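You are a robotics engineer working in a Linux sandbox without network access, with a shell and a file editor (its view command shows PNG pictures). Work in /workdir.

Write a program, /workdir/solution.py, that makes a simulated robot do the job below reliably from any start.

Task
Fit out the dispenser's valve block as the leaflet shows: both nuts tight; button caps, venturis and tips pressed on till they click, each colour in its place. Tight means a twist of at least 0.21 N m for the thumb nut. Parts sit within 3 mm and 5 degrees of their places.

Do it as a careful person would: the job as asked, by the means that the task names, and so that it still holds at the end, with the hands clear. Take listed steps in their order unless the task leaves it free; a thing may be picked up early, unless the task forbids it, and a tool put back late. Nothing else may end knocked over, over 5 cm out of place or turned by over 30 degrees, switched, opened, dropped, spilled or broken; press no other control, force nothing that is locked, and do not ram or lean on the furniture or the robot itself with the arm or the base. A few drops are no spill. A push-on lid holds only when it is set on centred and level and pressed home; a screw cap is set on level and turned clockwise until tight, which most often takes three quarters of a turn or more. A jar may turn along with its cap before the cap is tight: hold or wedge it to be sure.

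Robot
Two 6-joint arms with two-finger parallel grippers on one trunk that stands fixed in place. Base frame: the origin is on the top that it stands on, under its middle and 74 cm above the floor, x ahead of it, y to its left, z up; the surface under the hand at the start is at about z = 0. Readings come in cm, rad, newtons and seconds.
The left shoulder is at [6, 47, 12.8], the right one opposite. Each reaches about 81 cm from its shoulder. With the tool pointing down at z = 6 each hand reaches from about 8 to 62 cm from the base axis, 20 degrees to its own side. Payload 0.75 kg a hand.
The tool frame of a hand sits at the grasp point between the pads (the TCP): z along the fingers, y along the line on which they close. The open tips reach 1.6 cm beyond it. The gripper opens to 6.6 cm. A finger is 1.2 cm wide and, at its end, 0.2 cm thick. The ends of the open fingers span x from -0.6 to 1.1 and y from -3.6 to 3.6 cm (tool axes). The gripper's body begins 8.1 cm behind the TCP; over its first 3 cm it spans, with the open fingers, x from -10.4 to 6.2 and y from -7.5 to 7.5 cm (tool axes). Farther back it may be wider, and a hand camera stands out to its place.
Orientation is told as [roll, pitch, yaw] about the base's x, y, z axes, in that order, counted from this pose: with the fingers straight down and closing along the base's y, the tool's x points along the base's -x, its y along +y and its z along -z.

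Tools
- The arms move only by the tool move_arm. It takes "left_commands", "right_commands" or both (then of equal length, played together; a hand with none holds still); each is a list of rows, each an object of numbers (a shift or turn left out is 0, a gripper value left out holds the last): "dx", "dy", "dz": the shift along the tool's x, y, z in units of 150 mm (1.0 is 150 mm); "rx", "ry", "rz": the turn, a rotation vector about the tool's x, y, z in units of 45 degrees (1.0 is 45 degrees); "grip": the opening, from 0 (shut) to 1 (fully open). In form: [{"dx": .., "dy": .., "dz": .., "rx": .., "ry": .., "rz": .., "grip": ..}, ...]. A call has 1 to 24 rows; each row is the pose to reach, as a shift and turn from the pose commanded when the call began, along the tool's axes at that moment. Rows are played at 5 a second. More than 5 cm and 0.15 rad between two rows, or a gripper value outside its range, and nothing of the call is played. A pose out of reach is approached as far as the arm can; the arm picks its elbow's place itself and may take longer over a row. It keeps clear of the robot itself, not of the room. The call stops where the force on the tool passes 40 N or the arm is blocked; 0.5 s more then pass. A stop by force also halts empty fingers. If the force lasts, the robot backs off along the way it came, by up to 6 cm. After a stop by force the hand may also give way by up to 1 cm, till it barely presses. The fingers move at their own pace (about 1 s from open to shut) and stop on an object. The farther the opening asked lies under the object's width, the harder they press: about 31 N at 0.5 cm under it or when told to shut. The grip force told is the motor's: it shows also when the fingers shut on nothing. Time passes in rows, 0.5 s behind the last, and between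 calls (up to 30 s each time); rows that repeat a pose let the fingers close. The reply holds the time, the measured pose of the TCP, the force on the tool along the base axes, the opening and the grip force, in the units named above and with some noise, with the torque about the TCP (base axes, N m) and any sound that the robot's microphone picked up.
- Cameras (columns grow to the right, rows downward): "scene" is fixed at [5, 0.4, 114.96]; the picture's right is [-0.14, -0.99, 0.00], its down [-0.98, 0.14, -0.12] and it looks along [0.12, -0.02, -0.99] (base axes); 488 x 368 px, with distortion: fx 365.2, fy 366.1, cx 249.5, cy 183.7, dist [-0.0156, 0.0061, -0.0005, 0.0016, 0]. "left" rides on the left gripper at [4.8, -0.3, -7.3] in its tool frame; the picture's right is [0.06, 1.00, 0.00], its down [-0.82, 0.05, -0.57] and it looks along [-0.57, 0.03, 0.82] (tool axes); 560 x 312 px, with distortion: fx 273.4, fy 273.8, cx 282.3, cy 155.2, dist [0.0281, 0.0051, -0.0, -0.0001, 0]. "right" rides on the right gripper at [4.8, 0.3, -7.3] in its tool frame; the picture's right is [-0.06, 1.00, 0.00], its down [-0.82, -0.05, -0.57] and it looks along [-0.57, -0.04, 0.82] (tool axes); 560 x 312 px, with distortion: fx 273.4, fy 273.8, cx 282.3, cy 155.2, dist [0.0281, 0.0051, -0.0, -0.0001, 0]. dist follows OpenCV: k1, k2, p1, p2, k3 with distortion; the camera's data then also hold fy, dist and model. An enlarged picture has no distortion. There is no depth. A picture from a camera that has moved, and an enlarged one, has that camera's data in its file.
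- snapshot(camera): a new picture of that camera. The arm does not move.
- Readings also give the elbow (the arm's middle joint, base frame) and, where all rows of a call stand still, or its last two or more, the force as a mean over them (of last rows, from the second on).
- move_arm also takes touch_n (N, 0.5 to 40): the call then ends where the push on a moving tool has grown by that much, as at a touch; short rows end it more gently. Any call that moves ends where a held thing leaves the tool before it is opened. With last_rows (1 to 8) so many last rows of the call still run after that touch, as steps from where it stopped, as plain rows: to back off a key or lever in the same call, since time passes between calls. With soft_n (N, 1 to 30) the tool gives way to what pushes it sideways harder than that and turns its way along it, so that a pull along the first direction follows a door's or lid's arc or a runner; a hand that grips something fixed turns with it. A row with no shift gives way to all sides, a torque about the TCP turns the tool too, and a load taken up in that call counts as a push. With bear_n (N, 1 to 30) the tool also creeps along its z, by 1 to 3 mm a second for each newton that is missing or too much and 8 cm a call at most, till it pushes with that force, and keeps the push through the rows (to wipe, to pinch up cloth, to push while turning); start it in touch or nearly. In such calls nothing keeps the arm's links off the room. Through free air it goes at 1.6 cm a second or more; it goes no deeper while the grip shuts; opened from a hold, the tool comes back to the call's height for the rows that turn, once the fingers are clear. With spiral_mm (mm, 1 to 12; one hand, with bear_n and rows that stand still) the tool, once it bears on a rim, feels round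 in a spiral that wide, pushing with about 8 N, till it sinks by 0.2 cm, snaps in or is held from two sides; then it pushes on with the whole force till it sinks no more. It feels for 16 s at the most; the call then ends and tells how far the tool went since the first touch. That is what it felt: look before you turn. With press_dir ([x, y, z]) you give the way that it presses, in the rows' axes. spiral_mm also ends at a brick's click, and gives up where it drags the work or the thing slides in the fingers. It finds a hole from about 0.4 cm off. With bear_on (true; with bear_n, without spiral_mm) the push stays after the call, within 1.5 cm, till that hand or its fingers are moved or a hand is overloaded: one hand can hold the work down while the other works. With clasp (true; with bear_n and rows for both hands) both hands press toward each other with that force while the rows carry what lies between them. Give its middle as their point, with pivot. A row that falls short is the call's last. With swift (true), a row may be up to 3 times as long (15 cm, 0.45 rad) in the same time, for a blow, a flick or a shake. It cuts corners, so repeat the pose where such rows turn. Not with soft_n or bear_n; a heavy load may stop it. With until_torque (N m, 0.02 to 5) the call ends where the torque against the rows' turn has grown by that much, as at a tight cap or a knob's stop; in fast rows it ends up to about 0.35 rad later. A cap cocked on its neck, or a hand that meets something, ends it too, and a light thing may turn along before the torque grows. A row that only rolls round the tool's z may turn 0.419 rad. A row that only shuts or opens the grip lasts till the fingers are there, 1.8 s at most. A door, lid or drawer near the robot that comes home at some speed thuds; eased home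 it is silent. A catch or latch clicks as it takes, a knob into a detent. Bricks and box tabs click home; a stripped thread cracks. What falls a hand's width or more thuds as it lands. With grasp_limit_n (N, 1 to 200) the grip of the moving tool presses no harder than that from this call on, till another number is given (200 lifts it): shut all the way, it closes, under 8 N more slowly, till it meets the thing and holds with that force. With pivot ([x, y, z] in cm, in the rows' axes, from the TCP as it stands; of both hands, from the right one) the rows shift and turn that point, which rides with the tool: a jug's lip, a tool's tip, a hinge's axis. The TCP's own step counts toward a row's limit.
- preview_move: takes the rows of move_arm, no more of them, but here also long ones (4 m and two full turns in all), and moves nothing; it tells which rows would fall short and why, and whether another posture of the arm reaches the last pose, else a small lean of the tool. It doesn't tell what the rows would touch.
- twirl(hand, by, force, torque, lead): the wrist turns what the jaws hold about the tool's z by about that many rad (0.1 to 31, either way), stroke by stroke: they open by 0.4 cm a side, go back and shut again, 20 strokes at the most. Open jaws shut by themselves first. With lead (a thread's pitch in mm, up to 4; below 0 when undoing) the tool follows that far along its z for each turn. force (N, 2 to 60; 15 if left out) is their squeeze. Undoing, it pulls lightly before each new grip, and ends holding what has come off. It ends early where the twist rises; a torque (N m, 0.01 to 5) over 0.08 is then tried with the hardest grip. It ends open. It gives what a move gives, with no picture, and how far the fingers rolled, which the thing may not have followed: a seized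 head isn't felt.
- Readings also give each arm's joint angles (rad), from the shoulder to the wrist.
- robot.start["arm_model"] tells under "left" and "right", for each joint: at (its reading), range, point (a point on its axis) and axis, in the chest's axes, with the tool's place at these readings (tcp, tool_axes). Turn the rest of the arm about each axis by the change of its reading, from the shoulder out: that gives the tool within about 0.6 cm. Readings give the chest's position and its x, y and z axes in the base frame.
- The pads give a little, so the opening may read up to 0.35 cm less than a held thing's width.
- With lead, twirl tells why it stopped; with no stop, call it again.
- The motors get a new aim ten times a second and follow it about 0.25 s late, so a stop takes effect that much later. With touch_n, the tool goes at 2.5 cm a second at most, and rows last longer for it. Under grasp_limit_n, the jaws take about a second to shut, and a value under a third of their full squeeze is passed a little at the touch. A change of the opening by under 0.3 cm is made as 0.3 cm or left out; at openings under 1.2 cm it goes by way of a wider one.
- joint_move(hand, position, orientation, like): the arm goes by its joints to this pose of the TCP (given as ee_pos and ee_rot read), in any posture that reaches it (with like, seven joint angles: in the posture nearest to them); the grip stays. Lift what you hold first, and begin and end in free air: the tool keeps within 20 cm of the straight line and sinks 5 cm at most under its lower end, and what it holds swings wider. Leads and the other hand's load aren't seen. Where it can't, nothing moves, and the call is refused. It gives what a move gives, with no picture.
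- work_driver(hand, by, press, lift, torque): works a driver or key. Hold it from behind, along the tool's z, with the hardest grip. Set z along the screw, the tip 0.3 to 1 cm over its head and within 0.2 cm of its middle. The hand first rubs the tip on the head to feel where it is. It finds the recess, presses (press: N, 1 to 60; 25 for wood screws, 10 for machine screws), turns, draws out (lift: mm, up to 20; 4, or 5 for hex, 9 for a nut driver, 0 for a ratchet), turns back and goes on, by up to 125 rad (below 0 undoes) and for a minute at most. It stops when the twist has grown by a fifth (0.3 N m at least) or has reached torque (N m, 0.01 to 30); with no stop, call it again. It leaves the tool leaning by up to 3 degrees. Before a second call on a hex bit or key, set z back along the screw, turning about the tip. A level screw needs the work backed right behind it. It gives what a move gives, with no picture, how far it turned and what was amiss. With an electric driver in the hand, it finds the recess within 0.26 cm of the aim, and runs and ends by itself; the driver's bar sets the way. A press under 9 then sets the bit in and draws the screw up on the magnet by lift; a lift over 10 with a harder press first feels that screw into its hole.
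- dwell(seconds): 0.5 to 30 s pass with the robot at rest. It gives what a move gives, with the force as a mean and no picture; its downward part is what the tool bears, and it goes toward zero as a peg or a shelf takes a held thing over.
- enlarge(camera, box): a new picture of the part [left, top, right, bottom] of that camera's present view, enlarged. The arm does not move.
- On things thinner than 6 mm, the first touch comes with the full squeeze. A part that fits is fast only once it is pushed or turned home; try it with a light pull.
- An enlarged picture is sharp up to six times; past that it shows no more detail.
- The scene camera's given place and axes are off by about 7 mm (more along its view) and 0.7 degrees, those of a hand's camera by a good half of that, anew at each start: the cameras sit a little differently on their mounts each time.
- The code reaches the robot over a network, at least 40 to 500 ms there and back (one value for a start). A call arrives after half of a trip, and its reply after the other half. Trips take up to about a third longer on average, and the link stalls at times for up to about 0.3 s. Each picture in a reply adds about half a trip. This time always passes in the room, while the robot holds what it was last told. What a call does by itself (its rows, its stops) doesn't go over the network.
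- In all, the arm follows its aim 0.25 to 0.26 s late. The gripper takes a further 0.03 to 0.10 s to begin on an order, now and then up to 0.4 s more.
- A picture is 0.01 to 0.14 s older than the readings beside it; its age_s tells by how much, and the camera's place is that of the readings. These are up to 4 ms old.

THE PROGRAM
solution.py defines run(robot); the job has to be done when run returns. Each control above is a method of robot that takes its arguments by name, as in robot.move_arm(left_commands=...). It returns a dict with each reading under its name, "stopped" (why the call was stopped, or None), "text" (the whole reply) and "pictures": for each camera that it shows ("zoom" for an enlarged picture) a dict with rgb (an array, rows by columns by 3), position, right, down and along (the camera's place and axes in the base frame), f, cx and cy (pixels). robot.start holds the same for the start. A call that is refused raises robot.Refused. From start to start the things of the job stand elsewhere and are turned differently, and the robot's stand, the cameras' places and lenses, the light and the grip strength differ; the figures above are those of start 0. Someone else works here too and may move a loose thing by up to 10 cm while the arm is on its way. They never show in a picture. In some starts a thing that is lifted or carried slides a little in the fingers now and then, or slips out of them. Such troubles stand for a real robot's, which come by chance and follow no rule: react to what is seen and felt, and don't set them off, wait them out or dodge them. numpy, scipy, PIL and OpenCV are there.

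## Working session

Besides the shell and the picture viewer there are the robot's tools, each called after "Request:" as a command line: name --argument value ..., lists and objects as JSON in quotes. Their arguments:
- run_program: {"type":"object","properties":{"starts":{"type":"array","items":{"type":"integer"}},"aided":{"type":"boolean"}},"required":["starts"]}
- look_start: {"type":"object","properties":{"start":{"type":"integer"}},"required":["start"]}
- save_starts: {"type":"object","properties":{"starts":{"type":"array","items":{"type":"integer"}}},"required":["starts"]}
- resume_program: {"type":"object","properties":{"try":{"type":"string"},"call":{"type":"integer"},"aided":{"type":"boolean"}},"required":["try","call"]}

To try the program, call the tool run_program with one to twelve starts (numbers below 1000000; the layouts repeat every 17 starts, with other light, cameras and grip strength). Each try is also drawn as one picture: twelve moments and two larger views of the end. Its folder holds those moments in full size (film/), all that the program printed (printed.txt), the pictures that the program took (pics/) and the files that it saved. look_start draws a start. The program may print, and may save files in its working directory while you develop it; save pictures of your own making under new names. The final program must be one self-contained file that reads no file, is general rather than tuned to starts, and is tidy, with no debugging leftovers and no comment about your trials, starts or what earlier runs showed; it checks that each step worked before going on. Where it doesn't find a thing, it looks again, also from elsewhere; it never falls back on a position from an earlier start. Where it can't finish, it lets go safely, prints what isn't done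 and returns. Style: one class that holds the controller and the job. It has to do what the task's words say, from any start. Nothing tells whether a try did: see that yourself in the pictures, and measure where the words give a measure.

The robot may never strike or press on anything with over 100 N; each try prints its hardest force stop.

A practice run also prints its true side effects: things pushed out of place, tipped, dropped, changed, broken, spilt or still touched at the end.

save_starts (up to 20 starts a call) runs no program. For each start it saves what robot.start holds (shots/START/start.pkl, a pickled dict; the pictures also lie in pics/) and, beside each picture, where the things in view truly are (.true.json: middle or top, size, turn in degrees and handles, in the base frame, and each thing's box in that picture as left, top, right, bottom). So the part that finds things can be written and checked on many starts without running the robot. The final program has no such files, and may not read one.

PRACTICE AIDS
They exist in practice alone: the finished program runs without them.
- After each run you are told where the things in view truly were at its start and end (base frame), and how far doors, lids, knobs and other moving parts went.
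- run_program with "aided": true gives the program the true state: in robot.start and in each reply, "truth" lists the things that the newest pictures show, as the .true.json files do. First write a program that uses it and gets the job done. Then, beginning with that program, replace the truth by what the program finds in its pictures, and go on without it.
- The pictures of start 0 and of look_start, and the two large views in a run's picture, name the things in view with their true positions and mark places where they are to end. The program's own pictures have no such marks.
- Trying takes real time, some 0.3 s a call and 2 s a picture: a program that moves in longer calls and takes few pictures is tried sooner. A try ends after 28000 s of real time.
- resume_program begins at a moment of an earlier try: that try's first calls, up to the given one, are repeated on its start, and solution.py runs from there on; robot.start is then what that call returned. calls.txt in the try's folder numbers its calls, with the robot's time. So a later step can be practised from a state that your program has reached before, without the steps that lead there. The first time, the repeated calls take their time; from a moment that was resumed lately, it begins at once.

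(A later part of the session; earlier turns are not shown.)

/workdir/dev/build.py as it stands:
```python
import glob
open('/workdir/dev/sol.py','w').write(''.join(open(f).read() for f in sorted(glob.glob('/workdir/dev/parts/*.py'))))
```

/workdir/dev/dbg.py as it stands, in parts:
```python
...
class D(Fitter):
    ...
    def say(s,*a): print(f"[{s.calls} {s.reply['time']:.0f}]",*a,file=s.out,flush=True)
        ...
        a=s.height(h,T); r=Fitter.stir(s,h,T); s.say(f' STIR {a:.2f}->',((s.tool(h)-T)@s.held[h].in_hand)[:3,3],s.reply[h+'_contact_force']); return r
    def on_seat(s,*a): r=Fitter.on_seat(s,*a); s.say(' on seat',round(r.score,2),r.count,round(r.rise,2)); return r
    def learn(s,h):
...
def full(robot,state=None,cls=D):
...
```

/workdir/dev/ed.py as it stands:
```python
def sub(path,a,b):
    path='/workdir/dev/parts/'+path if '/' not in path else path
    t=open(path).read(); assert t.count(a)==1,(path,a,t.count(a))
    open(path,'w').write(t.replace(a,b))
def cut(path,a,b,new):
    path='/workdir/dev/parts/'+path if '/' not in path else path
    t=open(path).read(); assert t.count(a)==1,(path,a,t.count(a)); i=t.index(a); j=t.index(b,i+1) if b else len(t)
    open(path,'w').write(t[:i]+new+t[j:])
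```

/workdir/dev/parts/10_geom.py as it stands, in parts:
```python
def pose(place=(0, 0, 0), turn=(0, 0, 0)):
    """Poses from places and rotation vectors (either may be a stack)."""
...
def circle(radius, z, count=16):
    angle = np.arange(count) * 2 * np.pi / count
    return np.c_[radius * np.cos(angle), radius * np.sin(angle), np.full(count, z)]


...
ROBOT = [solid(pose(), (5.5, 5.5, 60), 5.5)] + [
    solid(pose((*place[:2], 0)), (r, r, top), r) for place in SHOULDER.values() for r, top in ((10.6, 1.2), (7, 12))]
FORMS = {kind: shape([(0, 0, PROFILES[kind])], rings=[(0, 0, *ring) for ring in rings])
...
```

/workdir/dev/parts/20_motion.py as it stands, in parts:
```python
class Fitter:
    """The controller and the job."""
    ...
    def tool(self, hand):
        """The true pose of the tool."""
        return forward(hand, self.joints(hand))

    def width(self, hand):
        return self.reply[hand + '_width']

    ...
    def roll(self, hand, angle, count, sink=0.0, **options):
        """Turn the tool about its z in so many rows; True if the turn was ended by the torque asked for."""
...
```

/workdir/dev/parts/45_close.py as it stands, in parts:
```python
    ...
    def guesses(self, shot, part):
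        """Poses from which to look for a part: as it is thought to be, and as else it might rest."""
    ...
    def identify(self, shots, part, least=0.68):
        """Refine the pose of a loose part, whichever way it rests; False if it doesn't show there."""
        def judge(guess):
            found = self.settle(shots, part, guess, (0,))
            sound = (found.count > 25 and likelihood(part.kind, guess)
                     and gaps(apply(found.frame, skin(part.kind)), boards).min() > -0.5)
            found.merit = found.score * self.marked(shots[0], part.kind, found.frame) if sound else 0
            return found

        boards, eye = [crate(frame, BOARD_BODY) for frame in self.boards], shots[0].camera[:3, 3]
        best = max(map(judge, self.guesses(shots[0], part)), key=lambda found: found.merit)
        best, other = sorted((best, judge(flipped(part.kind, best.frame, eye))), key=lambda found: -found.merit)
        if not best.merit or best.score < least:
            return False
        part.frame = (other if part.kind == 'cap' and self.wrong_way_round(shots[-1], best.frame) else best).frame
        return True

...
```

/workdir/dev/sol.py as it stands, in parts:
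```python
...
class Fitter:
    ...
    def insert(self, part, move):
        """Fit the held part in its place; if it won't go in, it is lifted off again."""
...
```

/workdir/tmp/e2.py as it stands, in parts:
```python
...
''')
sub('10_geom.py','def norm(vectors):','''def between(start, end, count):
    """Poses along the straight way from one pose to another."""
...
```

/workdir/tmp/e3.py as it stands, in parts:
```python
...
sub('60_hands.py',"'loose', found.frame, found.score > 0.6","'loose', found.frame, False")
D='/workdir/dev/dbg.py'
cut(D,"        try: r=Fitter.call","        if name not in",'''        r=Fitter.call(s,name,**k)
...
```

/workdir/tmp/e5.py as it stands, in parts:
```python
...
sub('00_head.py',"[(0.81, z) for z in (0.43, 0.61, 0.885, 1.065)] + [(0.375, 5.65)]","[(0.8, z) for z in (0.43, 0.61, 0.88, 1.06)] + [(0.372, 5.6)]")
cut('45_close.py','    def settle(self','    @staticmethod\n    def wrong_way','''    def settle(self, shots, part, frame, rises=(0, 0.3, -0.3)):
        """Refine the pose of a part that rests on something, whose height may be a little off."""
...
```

View /workdir/tmp/a.png

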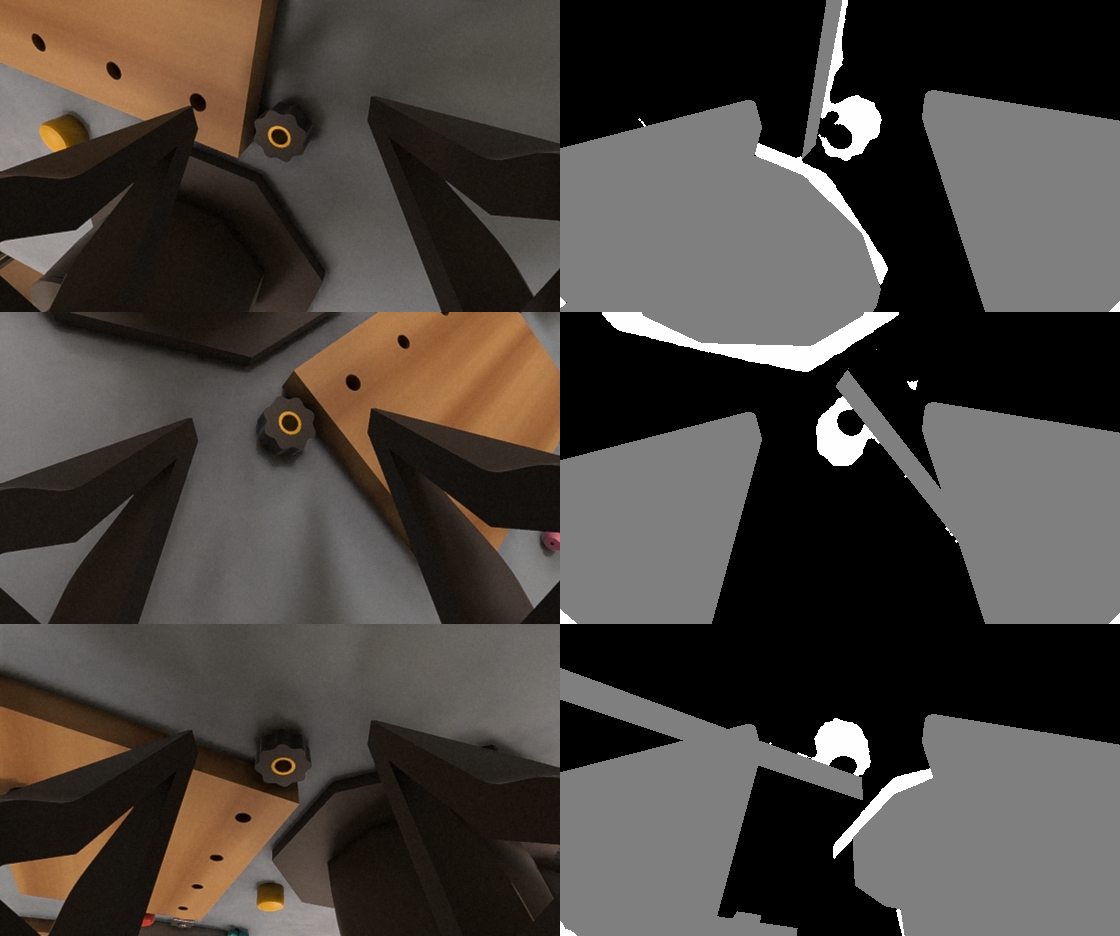

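```bash
cd /workdir; cat > tmp/e1.py <<'E'
import sys; sys.path.insert(0,'dev')
from ed import *
sub('10_geom.py','((10.6, 1.2), (7, 12))','((11.7, 1.2), (7, 12))')
sub('45_close.py','''        best = max(map(judge, self.guesses(shots[0], part)), key=lambda found: found.merit)
''','''        guesses = self.guesses(shots[0], part)
        best = max(map(judge, guesses), key=lambda found: found.merit)
        for shift in circle(0.4, 0, 6):
            if best.merit < 0.75 and len(shots) > 1:
                best = max(best, *map(judge, pose(shift) @ guesses[:3]), key=lambda found: found.merit)
''')
E
python tmp/e1.py; python dev/build.py;  python tmp/id.py nut,venturi 027_start8 | cut -c1-170; python - <<'E'
s=open('/workdir/dev/dbg.py').read()
s=s.replace("    def on_seat(","""    def roll(s,h,a,n,*b,**k):
        r=Fitter.roll(s,h,a,n,*b,**k); a>0 and s.say(f' roll {a:.1f}',r,s.tool(h)[:3,3],s.reply[h+'_contact_force'],s.reply[h+'_moment'][2],s.width(h)); return r
    def on_seat(""")
open('/workdir/dev/dbg.py','w').write(s)
E
cat > solution.py <<'E'
import sys
sys.path.insert(0,'/workdir/dev')
from dbg import *
def run(robot): full(robot,'/workdir/runs/027_start15/cp255.pkl')
E
```

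```text
start8 259 nut/black[ 38.8 -47.7   0.8]^:0.81 -> ^ slant 0.60 ^@1:0.94 L150@1:0.51 L-30@1:0.51 v@1:0.51 3.3s
start8 288 nut/black[ 20.9 -51.7   0.8]^:0.80 -> ^ slant 0.55 ^@1:0.94 v@1:0.63 L60@1:0.41 L-120@1:0.41 3.2s
start8 293 nut/black[ 21.3 -52.2   0.8]^:0.80 -> ^ slant 0.49 ^@1:0.45 v@1:0.42 v@0:0.38 1.3s
start8 297 nut/black[ 21.3 -52.2   0.8]^:0.80 -> ^ slant 0.50 ^@1:0.41 v@1:0.41 v@0:0.36 L60@1:0.35 2.5s
start8 308 nut/black[ 21.  -51.9   0.8]^:0.83 -> ^ slant 0.70 ^@1:0.93 v@1:0.64 1.1s
start8 311 nut/black[ 21.2 -52.2   0.8]^:0.83 -> ^ slant 0.54 ^@1:0.9 v@0:0.4 v@1:0.38 1.2s
start8 314 nut/black[ 21.2 -52.2   0.8]^:0.83 -> ^ slant 0.38 ^@1:0.89 v@1:0.45 L180@2:0.44 L-180@1:0.41 2.5s
start8 325 nut/black[ 21.  -52.    0.8]^:0.83 -> ^ slant 0.88 ^@1:0.8 v@1:0.72 1.3s
start8 494 venturi/black[44.8 43.4  1.1]L30:0.84 -> L26 slant 0.24 L30@1:0.51 L-150@1:0.28 1.1s
start8 543 venturi/black[ 2.  25.6  1.1]L-150:0.84 -> L-145 slant 0.32 L-150@1:0.93 L30@1:0.27 0.9s
start8 603 venturi/black[39.5 16.8  1.1]L-15:0.72 -> L-9 slant 0.24 L0@1:0.93 L180@1:0.27 L150@1:0.2 0.9s
start8 622 venturi/black[42.1 32.   1.3]L45:0.72 -> L45 slant 0.26 L60@1:0.92 L30@1:0.47 L-150@1:0.26 L-120@1:0.22 1.7s
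start8 671 venturi/black[16.1 31.6  1.1]L-75:0.71 -> L-79 slant 0.27 L-90@1:0.9 L120@1:0.24 L90@1:0.22 0.8s
```

Request:
resume_program --try "027_start15" --call 255 --aided true

```text
start 15: the program ran to its end; ended at 2011 s after 955 calls; force stops 0; side effects: none; picture: runs/031_start15/film.png
truly, at the start (base frame, cm): inlet strainer middle [46.1, 31.0, 1.4], turned -72.0 degrees; inlet strainer middle [41.5, 48.6, 1.4], turned -16.0 degrees; inlet strainer middle [16.0, 36.3, 1.4], turned -163.0 degrees; inlet strainer middle [29.9, 47.7, 1.4], turned -11.0 degrees; retaining plate middle [43.3, -0.3, 1.8], turned -83.0 degrees; venturi middle [36.1, 42.4, 1.2], turned -174.0 degrees; metering tip middle [42.5, -49.3, 0.7], turned 3.0 degrees; button cap middle [25.6, -21.0, 0.9], turned -112.0 degrees; venturi middle [15.1, 24.4, 1.2], turned 31.0 degrees; metering tip middle [26.2, -31.7, 0.7], turned -125.0 degrees; button cap middle [37.3, -10.5, 0.9], turned 95.0 degrees; venturi middle [19.9, 16.9, 1.2], turned 83.0 degrees; metering tip middle [48.0, -22.4, 0.7], turned -137.0 degrees; button cap middle [40.1, -32.8, 2.7], turned -87.0 degrees; venturi middle [51.4, 33.4, 1.2], turned -82.0 degrees; button cap middle [32.3, -31.2, 2.7], turned -68.0 degrees
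truly, at the end (base frame, cm): retaining plate middle [32.1, -1.4, 7.3], turned -90.0 degrees; venturi middle [27.2, -4.8, 6.9], turned 168.0 degrees; metering tip middle [23.9, 8.5, 5.6], turned 56.0 degrees; button cap middle [30.8, 8.4, 8.8], turned -127.0 degrees; venturi middle [27.2, 8.4, 6.9], turned 3.0 degrees; metering tip middle [23.9, 1.8, 5.6], turned -7.0 degrees; button cap middle [30.8, 1.8, 8.8], turned -129.0 degrees; venturi middle [27.2, 1.8, 6.9], turned -94.0 degrees; metering tip middle [23.9, -4.8, 5.6], turned -124.0 degrees; button cap middle [30.8, -4.8, 8.8], turned -131.0 degrees; venturi middle [27.2, -11.4, 6.9], turned 105.0 degrees; metering tip middle [23.9, -11.4, 5.6], turned -64.0 degrees; button cap middle [30.8, -11.4, 8.8], turned -25.0 degrees; thumb nut middle [32.1, 13.1, 8.4], turned 94.0 degrees; thumb nut middle [32.1, -16.1, 8.4], turned 82.0 degrees; tip board middle [36.9, -34.8, 0.9], turned -90.0 degrees
The valve block is fitted out.
```

```bash
cd /workdir; awk '/STEP nut/{f=1} /STEP cap/{f=0} f' runs/031_start15/log.txt | grep -v "block\|in hand" | cut -c1-150; python dev/brief.py 031_start15 | cut -c1-160 | tail -25
```

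```text
[255 451] STEP nut
[255 451] checkpoint nut real 0
[255 451] EXAMINE nut/black[ 39.2 -20.    0.8]^:0.83
[259 460] revise - [] + []
[259 460]  identify True nut/black[ 39.  -19.9   0.7]^:0.83 [-0.17  0.11 -0.04] [0.92, 0.6]
[259 460] PLAN nut/black[ 39.  -19.9   0.7]^:0.83 right 0.1 0 open 4.0 way 0 turn 0 put 0 [ 31.75 -15.95   7.68] [0. 0. 1.] 1 0.1s
[265 470] take held [0.91] [-0.06 -0.05  0.03] w 2.5 29.1 [0.4, -0.8, -1.2]
[273 479]  push 4 [-0.01  0.07 -0.07] [0.7, 1.2, 0.9] 2.5
[273 479] enter True 0.68
[276 485]  nudge 0.19->0.06 in 1
[278 492]  roll 4.7 False [ 31.7  -15.97  10.34] [1.3, 1.9, 1.3] 0.04 2.5
[282 505]  roll 4.7 False [ 31.7  -15.91  10.23] [1.6, 1.3, 0.4] 0.04 2.5
[285 511]  nudge 0.11->0.06 in 1
[287 517]  roll 4.7 False [ 31.71 -15.93  10.14] [2.0, 3.5, -0.8] 0.06 2.5
[291 525]  nudge 0.09->0.08 in 2
[293 532]  roll 4.7 False [ 31.72 -15.94  10.1 ] [0.4, 2.7, -0.3] 0.05 2.5
[297 544]  roll 4.7 False [ 31.75 -15.95  10.03] [0.9, -0.6, 1.5] 0.05 2.5
[301 556]  roll 4.7 False [ 31.72 -15.92   9.95] [-0.4, -0.6, -0.1] 0.04 2.5
[305 568]  roll 4.7 False [ 31.72 -15.9    9.86] [0.6, 0.7, 0.2] 0.03 2.5
[309 579]  roll 4.7 False [ 31.71 -15.94   9.74] [-0.2, 0.4, -0.8] 0.01 2.5
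[313 587] TEXT move_arm stopped in row 8 (right hand): the torque grew by the amount asked; the commanded pose is now the measured one stopped in row 
[313 587]  roll 4.7 True [ 31.71 -15.92   9.75] [-0.9, -0.3, -0.2] -0.11 2.5
[318 596]  nudge 0.35->0.07 in 3
[320 602] TEXT move_arm stopped in row 10 (right hand): the torque grew by the amount asked; the commanded pose is now the measured one stopped in row
[320 602]  roll 0.8 True [ 31.36 -16.02   9.54] [-1.0, -1.3, 0.0] -0.04 2.51
[323 606]  let go [-1.0, -1.3, 0.0] [ 31.68 -15.95   7.54] [-0.03  0.14 57.  ]
[325 606]  on seat 0.84 320 -0.05
[325 606] EXAMINE nut/black[ 33.  -49.2   0.7]^:0.71
[330 613] revise - [] + []
[330 613]  identify True nut/black[ 32.7 -49.    0.8]v:0.71 [-0.33  0.12  0.02] [0.89, 0.7, 0.5]
[330 613] PLAN nut/black[ 32.7 -49.    0.8]v:0.71 right 33.5 37 open 4.0 way 0 turn 0 put 52 [ 14.   -12.75   1.35] [0. 1. 0.] None 0.3s
[336 623] take held [0.86] [ 0.1  -0.07 -0.03] w 2.5 29.0 [0.0, 0.6, -2.3]
[344 636]  let go [-0.2, 0.0, -0.4] [ 13.91 -12.71   1.38] [ 0.16 57.    0.43]
[346 636] put loose True [0.9] [-0.1   0.02 -0.02]
[346 636] PLAN nut/black[ 13.9 -12.    1.3]L91:0.71 left 8.1 45 open 4.3 way 0 turn -0.45 put 45 [42. 14.  0.] [0. 0. 1.] None 0.3s
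[354 654]  nudge 0.26->0.06 in 2
[356 656] take held [0.84] [-0.07 -0.22 -0.14] w 2.74 28.7 [-0.1, -1.6, -1.7]
[364 672]  let go [0.7, 0.4, 4.3] [42.33 14.15  0.43] [-0.49  0.22 57.  ]
[366 672] put loose False [0.24] [0.32 0.16 0.43]
[366 672] EXAMINE nut/black[42.3 14.2  1.2]^:0.71
[369 677] revise - [] + []
[369 677]  identify True nut/black[41.8 14.5  0.7]^:0.71 [ 0.21 -0.06 -0.46] [0.9, 0.8, 0.6]
[369 677] PLAN nut/black[41.8 14.5  0.7]^:0.71 left 0.1 0 open 4.0 way 0 turn 0 put 0 [31.54 13.29  7.68] [0. 0. 1.] 0 0.1s
[375 687]  nudge 0.13->0.05 in 2
[377 690] take held [0.92] [0.02 0.05 0.02] w 2.5 28.8 [1.5, -1.9, -1.4]
[382 697]  nudge 0.10->0.06 in 1
[386 700]  push 4 [ 0.02  0.01 -0.07] [1.2, -0.6, 1.3] 2.5
[386 700] enter True 0.68
[391 709]  nudge 0.22->0.06 in 3
[393 716]  roll 4.7 False [31.5  13.26 10.27] [0.5, -0.5, -0.3] 0.03 2.5
[397 728]  roll 4.7 False [31.49 13.26 10.22] [-0.7, 0.7, -0.4] 0.03 2.5
[401 741]  roll 4.7 False [31.49 13.27 10.18] [-0.1, -1.0, -0.1] 0.03 2.5
[405 754]  roll 4.7 False [31.49 13.27 10.13] [0.4, -1.1, 0.6] 0.03 2.5
[409 766]  roll 4.7 False [31.56 13.28 10.06] [1.1, -1.0, -0.8] 0.01 2.5
[412 772]  nudge 0.10->0.04 in 1
[414 779]  roll 4.7 False [31.58 13.28  9.81] [0.5, -1.1, -0.2] 0.01 2.5
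[418 790]  roll 4.7 False [31.5  13.27  9.76] [1.1, -1.4, -0.1] 0.02 2.5
[422 802]  roll 4.7 False [31.52 13.27  9.71] [-1.4, 0.5, -0.1] 0.09 2.5
[426 809] TEXT move_arm stopped in row 3 (left hand): the torque grew by the amount asked; the commanded pose is now the measured one stopped in row 3
[426 809]  roll 4.7 True [31.52 13.2   9.73] [0.6, -1.1, -0.7] -0.28 2.5
[431 818]  nudge 0.41->0.07 in 3
[433 822] TEXT move_arm stopped in row 7 (left hand): the torque grew by the amount asked; the commanded pose is now the measured one stopped in row 7
[433 822]  roll 0.8 True [31.71 13.66  9.54] [-0.9, 0.4, -0.3] 0.02 2.5
[436 826]  let go [-0.9, 0.4, -0.3] [31.6  13.35  7.54] [ 0.23  0.03 57.  ]
[438 826]  on seat 0.86 320 -0.06
[438 826] STEP END nut True
313 nut/black TEXT move_arm stopped in row 8 (right hand): the torque grew by the amount asked; the commanded pose is now the measured one stopped in row 8 (rig
320 nut/black TEXT move_arm stopped in row 10 (right hand): the torque grew by the amount asked; the commanded pose is now the measured one stopped in row 10 (r
360 nut/black in hand [0.35, 0.34, 0.25, 0.35, 0.46, 0.38, 0.41, 0.27, 0.4, 0.33] [0. 0. 0.] [-0. -0. 0.] w 2.68
426 nut/black TEXT move_arm stopped in row 3 (left hand): the torque grew by the amount asked; the commanded pose is now the measured one stopped in row 3 (left
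433 nut/black TEXT move_arm stopped in row 7 (left hand): the torque grew by the amount asked; the commanded pose is now the measured one stopped in row 7 (left
479 cap/blue NOTE travel failed right [30.27 8.62 11.45] [29.98 8.73 12.45]
527 cap/green take loose [0.87] [-0.05 -0.26 -0.03] w 3.9 0.1 [1.4, -1.6, -0.5]
653 venturi/black STIR 0.34-> [-0.11 -0.08 -0.28] [2.1, -4.8, -0.2]
753 venturi/black TEXT move_arm stopped in row 1 (left hand): the held thing left the tool; the commanded pose is now the measured one stopped in row 1 (left ha
753 venturi/black NOTE travel failed left [27.14 1.94 9.75] [41.99 14.5 6.08]
753  SURVEY () {'place': array([41.99, 14.5 , 6.08]), 'radius': 15}
813 venturi/black STIR 0.02-> [-0.02 0.04 -0.13] [-3.2, 6.0, -1.4]
952  revise - ['tip/teal[ 47.7 -21.9 0.8]L-45:0.87'] + ['tip/teal[ 54.6 -26.5 0.7]L15:0.86']
980 tip/pink TEXT move_arm stopped in row 7 (right hand): the held thing left the tool; the commanded pose is now the measured one heard: thud / stopped in row 
980 tip/pink NOTE travel failed right [ 23.98 -11.28 8.86] [ 39.24 -13.91 16.19]
980  SURVEY () {'place': array([ 39.24, -13.91, 16.19]), 'radius': 15}
1020 tip/teal TEXT move_arm stopped in row 22 (right hand): the held thing left the tool; the commanded pose is now the measured one stopped in row 22 (right ha
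1020 tip/teal NOTE travel failed right [ 18.79 -24.79 3.56] [ 18.77 -24.77 7.32]
1020 tip/teal put held False [0.83] [-0.09 0.22 -0.7 ]
1020  SURVEY () {'place': array([ 18.77, -24.77, 7.32]), 'radius': 15}
1115 tip/orange in hand [0.49, 0.51, 0.36, 0.19, 0.32, 0.32, 0.24, 0.36, 0.36, 0.47] [0. 0. 0.] [-0. -0. -0.] w 1.37
1150  identify False nut/black[44.1 -7.6 0.8]^:0.58 [0. 0. 0.] [0.45, 0.3]
1200 tip/pink STIR -0.12-> [-0.02 0.03 -0.03] [1.4, 1.0, 5.0]
1201 tip/pink STIR -0.03-> [-0.02 0.03 -0.02] [1.1, 1.3, 0.8]
1210  END real 836 [ done 19 {'take': 40, 'put': 23, 'exam': 21}
```

```bash
cd /workdir; f=runs/031_start15/log.txt; r(){ awk -v a=$1 -v b=$2 '{n=substr($1,2)+0} n>=a&&n<=b' $f | cut -c1-185; echo; }; r 466 490; r 745 775; r 970 1050; r 1105 1125; r 1185 1205
```

```text
[467 867]  let go [0.8, 1.9, 13.1] [30.4  -4.61  7.88] [-0.08 -0.04 57.  ]
[469 867]  block 0.84 164 [-0.01 -0.02 -0.02] [0.01 0.01 0.06]
[469 867]  on seat 0.86 156 0.14
[469 867] EXAMINE cap/blue[ 25.3 -20.9   0.9]^:0.84
[472 871] revise - [] + []
[472 871]  identify True cap/blue[ 25.3 -20.8   0.8]^:0.84 [ 0.02  0.03 -0.04] [0.87, 0.6, 0.5]
[472 871] PLAN cap/blue[ 25.3 -20.8   0.8]^:0.84 right 1.0 15 open 3.9 way 0 turn 0 put 15 [30.27  8.56  7.92] [0. 0. 1.] 0 0.1s
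[478 880] take held [0.89] [ 0.    0.04 -0.01] w 2.48 29.3 [0.8, -0.4, -1.2]
[479 884] NOTE travel failed right [30.27  8.62 11.45] [29.98  8.73 12.45]
[479 884] PLAN cap/blue[ 25.3 -20.8   0.8]^:0.84 right 0.4 put 15 [30.27  8.56  7.92] [0. 0. 1.] 0 0.0s
[482 887]  in hand [0.93] [-0.01  0.01 -0.01] [-0.07 -0.1   0.02] w 2.48
[482 887]  block 0.8 43 [ 0.02 -0.02 -0.04] [-0.04 -0.04  0.02]
[485 892]  nudge 0.12->0.05 in 2
[487 892]  in hand [0.89] [-0.  0. -0.] [ 0.12  0.02 -0.04] w 2.48
[487 892]  block 0.89 41 [ 0.03 -0.02 -0.02] [-0.03 -0.03  0.03]
[489 896]  push 6 [-0.01  0.06  0.01] [1.7, 0.8, 3.5] 2.48
[490 897]  push 10 [-0.01  0.06  0.  ] [0.4, -0.3, 5.8] 2.48

[745 1294] put loose True [0.88] [ 0.08 -0.09  0.2 ]
[745 1294] PLAN venturi/black[42.1 13.9  3. ]^:0.80 left 0.1 8 open 3.6 way 0 turn 0 put 7 [26.69  1.94  4.1 ] [0. 0. 1.] 1 0.1s
[750 1302]  nudge 0.11->0.01 in 1
[752 1305] take held [0.77, 0.71, 0.76] [-0.03  0.01 -0.03] w 2.2 0.1 [-0.2, 0.7, -0.6]
[753 1305] TEXT move_arm stopped in row 1 (left hand): the held thing left the tool; the commanded pose is now the measured one stopped in row 1 (left hand): the held thing left the too
[753 1305] NOTE travel failed left [27.14  1.94  9.75] [41.99 14.5   6.08]
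[753 1305] SURVEY () {'place': array([41.99, 14.5 ,  6.08]), 'radius': 15}
[764 1324] revise - [] + ['venturi/black[40.9 17.5  1.1]L120:0.84']
[764 1324] surveyed 2 True 7
[764 1324] EXAMINE venturi/black[40.9 17.5  1.1]L120:0.84
[768 1334] revise - [] + []
[768 1334]  identify True venturi/black[40.8 17.4  1.2]L122:0.84 [-0.03 -0.09  0.09] [0.89, 0.4]
[768 1334] PLAN venturi/black[40.8 17.4  1.2]L122:0.84 left 4.7 0 open 3.6 way 0 turn 0 put 0 [42.   11.2   1.13] [0. 1. 0.] None 0.4s
[774 1343] take held [0.85] [-0.    0.04  0.02] w 2.15 28.6 [0.3, 0.4, -0.8]

[971 1638]  let go [-2.3, -1.0, -0.5] [ 44.05 -15.92   0.14] [-0.06 -0.34 57.  ]
[973 1638] put loose True [0.93] [0.06 0.05 0.13]
[973 1638] PLAN tip/pink[ 44.1 -15.9   1.6]^:0.87 right 0.1 8 open 2.8 way 0 turn 0 put 7 [ 23.49 -11.29   4.11] [0. 0. 1.] 3 0.1s
[979 1646] take held [0.91] [-0.01 -0.03  0.02] w 1.38 29.1 [0.3, 0.1, -1.5]
[980 1649] TEXT move_arm stopped in row 7 (right hand): the held thing left the tool; the commanded pose is now the measured one heard: thud / stopped in row 7 (right hand): the held th
[980 1649] NOTE travel failed right [ 23.98 -11.28   8.86] [ 39.24 -13.91  16.19]
[980 1649] SURVEY () {'place': array([ 39.24, -13.91,  16.19]), 'radius': 15}
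[991 1667] revise - [] + ['tip/pink[ 39.1 -10.8   1.5]v:0.63']
[991 1667] surveyed 2 True 5
[991 1667] EXAMINE tip/teal[ 54.6 -26.5   0.7]L13:0.86
[995 1676] revise - [] + []
[995 1676]  identify True tip/teal[ 54.6 -26.5   0.8]L12:0.86 [-0.02  0.03  0.02] [0.84, 0.6, 0.5]
[995 1676] PLAN tip/teal[ 54.6 -26.5   0.8]L12:0.86 right 4.9 0 open 2.8 way 0 turn 0 put 0 [ 16.94 -22.94   0.75] [ 0.71 -0.71  0.  ] None 0.4s
[1001 1687]  nudge 0.12->0.08 in 2
[1003 1690] take held [0.89] [-0.02  0.01  0.02] w 1.36 29.1 [-0.6, 0.2, -1.0]
[1006 1694]  in hand [0.92] [-0.03 -0.01 -0.02] [-0.01  0.61 -0.19] w 1.36
[1010 1701]  let go [-0.6, -0.3, 0.9] [ 17.01 -22.88   0.81] [ 40.32 -40.29  -0.13]
[1012 1701] put loose True [0.84] [0.03 0.1  0.01]
[1012 1701] PLAN tip/teal[ 18.  -23.9   0.8]L-45:0.86 right 3.2 45 open 2.8 way 0 turn 0 put 45 [ 18. -24.   0.] [0. 0. 1.] None 0.4s
[1019 1715] take held [0.83] [-0.12  0.12  0.04] w 1.37 29.0 [0.1, 0.9, -1.3]
[1020 1720] TEXT move_arm stopped in row 22 (right hand): the held thing left the tool; the commanded pose is now the measured one stopped in row 22 (right hand): the held thing left th
[1020 1720] NOTE travel failed right [ 18.79 -24.79   3.56] [ 18.77 -24.77   7.32]
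[1020 1720] put held False [0.83] [-0.09  0.22 -0.7 ]
[1020 1720] SURVEY () {'place': array([ 18.77, -24.77,   7.32]), 'radius': 15}
[1028 1731] revise - [] + ['tip/teal[ 15.6 -26.    0.8]L-150:0.84']
[1028 1731] surveyed 2 True 5
[1028 1731] EXAMINE tip/teal[ 15.6 -26.    0.8]L-150:0.84
[1031 1735] revise - [] + []
[1031 1735]  identify True tip/teal[ 15.7 -26.1   0.7]L-149:0.84 [ 0.11 -0.09 -0.01] [0.94, 0.6, 0.5]
[1031 1735] PLAN tip/teal[ 15.7 -26.1   0.7]L-149:0.84 right 5.1 0 open 2.8 way 0 turn 0 put 0 [ 16.94 -22.94   0.75] [ 0.71 -0.71  0.  ] None 0.4s
[1037 1744] take held [0.95] [-0.01 -0.03  0.02] w 1.36 29.0 [0.1, 0.6, -1.5]
[1040 1749]  in hand [0.85] [-0.06  0.05 -0.03] [-0.01 -0.08 -0.06] w 1.36
[1044 1756]  let go [0.7, 1.1, 0.3] [ 16.97 -22.85   0.74] [ 40.45 -40.15  -0.25]
[1046 1756] put loose True [0.97] [ 0.01  0.04 -0.04]
[1046 1756] PLAN tip/teal[ 18.  -24.    0.7]L-45:0.84 right 3.3 45 open 2.8 way 0 turn 0 put 45 [ 18. -24.   0.] [0. 0. 1.] None 0.4s

[1110 1852]  nudge 0.11->0.06 in 1
[1112 1854] take held [0.92] [-0.1  -0.08 -0.01] w 1.37 29.0 [1.6, -4.9, -0.6]
[1115 1858]  in hand [0.49, 0.51, 0.36, 0.19, 0.32, 0.32, 0.24, 0.36, 0.36, 0.47] [0. 0. 0.] [-0. -0. -0.] w 1.37
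[1115 1858] PLAN tip/orange[ 13.8 -12.2   1.4]^:0.83 left 1.0 put 30 [23.34  8.51  4.11] [0. 0. 1.] 0 0.0s
[1119 1866]  in hand [0.87] [-0.01  0.14 -0.  ] [-0.67  0.46  0.4 ] w 1.37
[1119 1866]  block 0.62 192 [ 0.11  0.09 -0.  ] [-0.07 -0.11  0.2 ]

[1189 1970]  nudge 0.11->0.04 in 2
[1191 1972] take held [0.91] [-0.05 -0.02  0.01] w 1.38 29.2 [-0.9, -0.1, -0.8]
[1195 1982]  in hand [0.88] [0.08 0.01 0.04] [-0.05 -0.69  0.  ] w 1.38
[1195 1982]  block 0.63 126 [ 0.01 -0.05  0.02] [-0.05  0.01  0.  ]
[1198 1984]  in hand [0.87] [-0. -0. -0.] [ 0.06 -0.21  0.  ] w 1.38
[1198 1984]  block 0.48 127 [ 0.01 -0.06  0.01] [-0.   -0.02 -0.05]
[1200 1992]  STIR -0.12-> [-0.02  0.03 -0.03] [1.4, 1.0, 5.0]
[1201 1997]  STIR -0.03-> [-0.02  0.03 -0.02] [1.1, 1.3, 0.8]
[1202 1998]  push 6 [-0.    0.01  0.39] [-0.7, -1.4, 7.0] 1.38
[1203 2000] TEXT move_arm None heard: snap
[1203 2000]  push 10 [0.05 0.03 0.14] [0.1, 0.4, 9.5] 1.38
[1203 2000] enter True 0.14
```

```bash
cd /workdir; for f in runs/02[4-7]_*/log.txt runs/031*/log.txt; do echo $f takes $(grep -c "take held" $f) left $(grep -c "left the tool" $f); done; grep -h "left the tool" runs/02[4-7]_*/log.txt | cut -c1-100; grep -h "in hand" runs/02[4-7]*/log.txt runs/031*/log.txt | python3 -c "
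import sys,re
for l in sys.stdin:
    g=re.findall(r'\[([^\]]*)\]',l); d=[float(x) for x in g[2].split()]; r=[float(x) for x in g[3].split()]
    if max(map(abs,d))>0.25 or max(map(abs,r[:2]))>5: print(l.strip()[:150])
" | head -40; grep -h "take held" runs/031*/log.txt | awk '{print $1,$(NF-4),$(NF-3)}' | tr '\n' ';'
```

```text
runs/024_start0/log.txt takes 38 left 0
runs/025_start0/log.txt takes 5 left 0
runs/026_start15/log.txt takes 33 left 0
runs/026_start7/log.txt takes 35 left 0
runs/026_start8/log.txt takes 23 left 0
runs/027_start15/log.txt takes 41 left 1
runs/027_start8/log.txt takes 32 left 0
runs/031_start15/log.txt takes 39 left 3
[295 678] TEXT move_arm stopped in row 4 (right hand): the held thing left the tool; the commanded p
[678 1384]  in hand [0.9] [ 0.3   0.   -0.26] [-0.04  0.53 -0.04] w 2.15
[212 330]  in hand [0.88] [ 0.07 -0.01  0.03] [0.47 5.35 0.01] w 2.11
[571 796]  in hand [0.96] [ 0.07 -0.    0.03] [-0.4   7.18 -0.06] w 2.11
[674 930]  in hand [0.99] [ 0.08 -0.01  0.04] [ 0.24  7.8  -0.01] w 2.1
[787 1070]  in hand [0.98] [ 0.22  0.02 -0.34] [ 0.09  5.47 -0.01] w 2.1
[439 1277]  in hand [0.64, 0.67, 0.64, 0.6, 0.42] [-0.02  0.01 -0.01] [0.27 7.16 0.16] w 2.5
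[460 1302]  in hand [0.69, 0.59, 0.66, 0.57, 0.29] [0.03 0.03 0.01] [ 0.08  5.66 -0.64] w 2.5
[627 1334]  in hand [0.66, 0.51, 0.62, 0.48, 0.41] [ 0.26 -0.02 -0.34] [ 0.46  2.57 -0.06] w 2.16
[630 1336]  in hand [0.57, 0.47, 0.7, 0.4, 0.6] [-0.08  0.04 -0.04] [  0.16 -18.32   0.05] w 2.16
[633 1340]  in hand [0.66, 0.78] [-0.14 -0.03 -0.07] [-0.41 12.31 -0.07] w 2.16
[622 1297]  in hand [0.96] [ 0.28  0.01 -0.38] [0.   1.23 0.  ] w 2.5
[650 1342]  in hand [0.45, 0.38, 0.49, 0.4, 0.49] [-0.17 -0.02 -0.09] [  0.15 -18.49   0.17] w 2.48
[790 1625]  in hand [0.47, 0.68, 0.35, 0.7, 0.36] [-0.13  0.05 -0.07] [-0.01 14.86 -0.12] w 2.48
[793 1630]  in hand [0.7, 0.66, 0.59, 0.64, 0.46] [-0.22 -0.01  0.38] [0.09 3.29 0.27] w 2.48
[857 1742]  in hand [0.51, 0.52, 0.49, 0.77, 0.46] [ 0.42  0.18 -0.4 ] [ 0.1  38.33  0.06] w 2.48
[919 1834]  in hand [0.58, 0.58, 0.56, 0.47, 0.71] [0.18 0.01 0.09] [  0.33 -27.77   0.04] w 2.16
[923 1842]  in hand [0.42, 0.54, 0.56, 0.59, 0.33] [-0.32  0.09 -0.1 ] [-0.23 23.55 -0.02] w 2.16
[927 1850]  in hand [0.56, 0.61, 0.58, 0.45, 0.49] [-0.    0.01  0.  ] [-1.16 12.68  0.17] w 2.16
[930 1853]  in hand [0.79] [-0.17 -0.01 -0.1 ] [ 0.5  -7.45 -0.07] w 2.16
[237 426]  in hand [0.61, 0.95] [ 0.13 -0.05  0.59] [-0.04 -3.37  0.23] w 5.34
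[294 677]  in hand [0.48, 0.96] [-0.31 -0.    0.94] [ 0.72 -0.62 -0.41] w 2.5
[265 2.5 29.1;[336 2.5 29.0;[356 2.74 28.7;[377 2.5 28.8;[451 2.45 28.9;[478 2.48 29.3;[509 2.5 29.6;[539 2.47 29.4;[555 2.5 28.6;[578 2.5 28.8;[603 2.15 28.4;[623 2.15 29.2;[639 2.14 28.9;[673 2.16 28.8;[690 2.15 28.8;[720 5.5 28.9;[735 2.14 28.7;[752 2.2 0.1;[774 2.15 28.6;[789 2.14 29.0;[805 2.14 28.8;[831 2.16 28.8;[851 2.14 28.7;[868 2.15 29.7;[901 1.38 29.1;[917 1.36 28.5;[933 1.34 28.9;[963 1.36 28.9;[979 1.38 29.1;[1003 1.36 29.1;[1019 1.37 29.0;[1037 1.36 29.0;[1052 1.37 29.1;[1068 1.36 28.9;[1094 1.37 29.3;[1112 1.37 29.0;[1158 1.36 28.7;[1174 1.38 29.1;[1191 1.38 29.2;
```

```bash
cd /workdir && cat solution.py && ls dev dev/parts && wc -l dev/parts/*.py dev/sol.py && ls runs | tail -5
```

```text
import sys
sys.path.insert(0,'/workdir/dev')
from dbg import *
def run(robot): full(robot,'/workdir/runs/027_start15/cp255.pkl')
dev:
__pycache__
base.py
brief.py
build.py
dbg.py
ed.py
parts
sol.py
sol_v1.py
tools.py
vis0.py

dev/parts:
00_head.py
10_geom.py
20_motion.py
30_see.py
40_find.py
45_close.py
50_plan.py
60_hands.py
70_job.py
90_tail.py
    91 dev/parts/00_head.py
   379 dev/parts/10_geom.py
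   291 dev/parts/20_motion.py
   268 dev/parts/30_see.py
   204 dev/parts/40_find.py
   183 dev/parts/45_close.py
   126 dev/parts/50_plan.py
   187 dev/parts/60_hands.py
    94 dev/parts/70_job.py
     3 dev/parts/90_tail.py
  1826 dev/sol.py
  3652 total
027_start8
028_start15
029_start15
030_start15
031_start15
```

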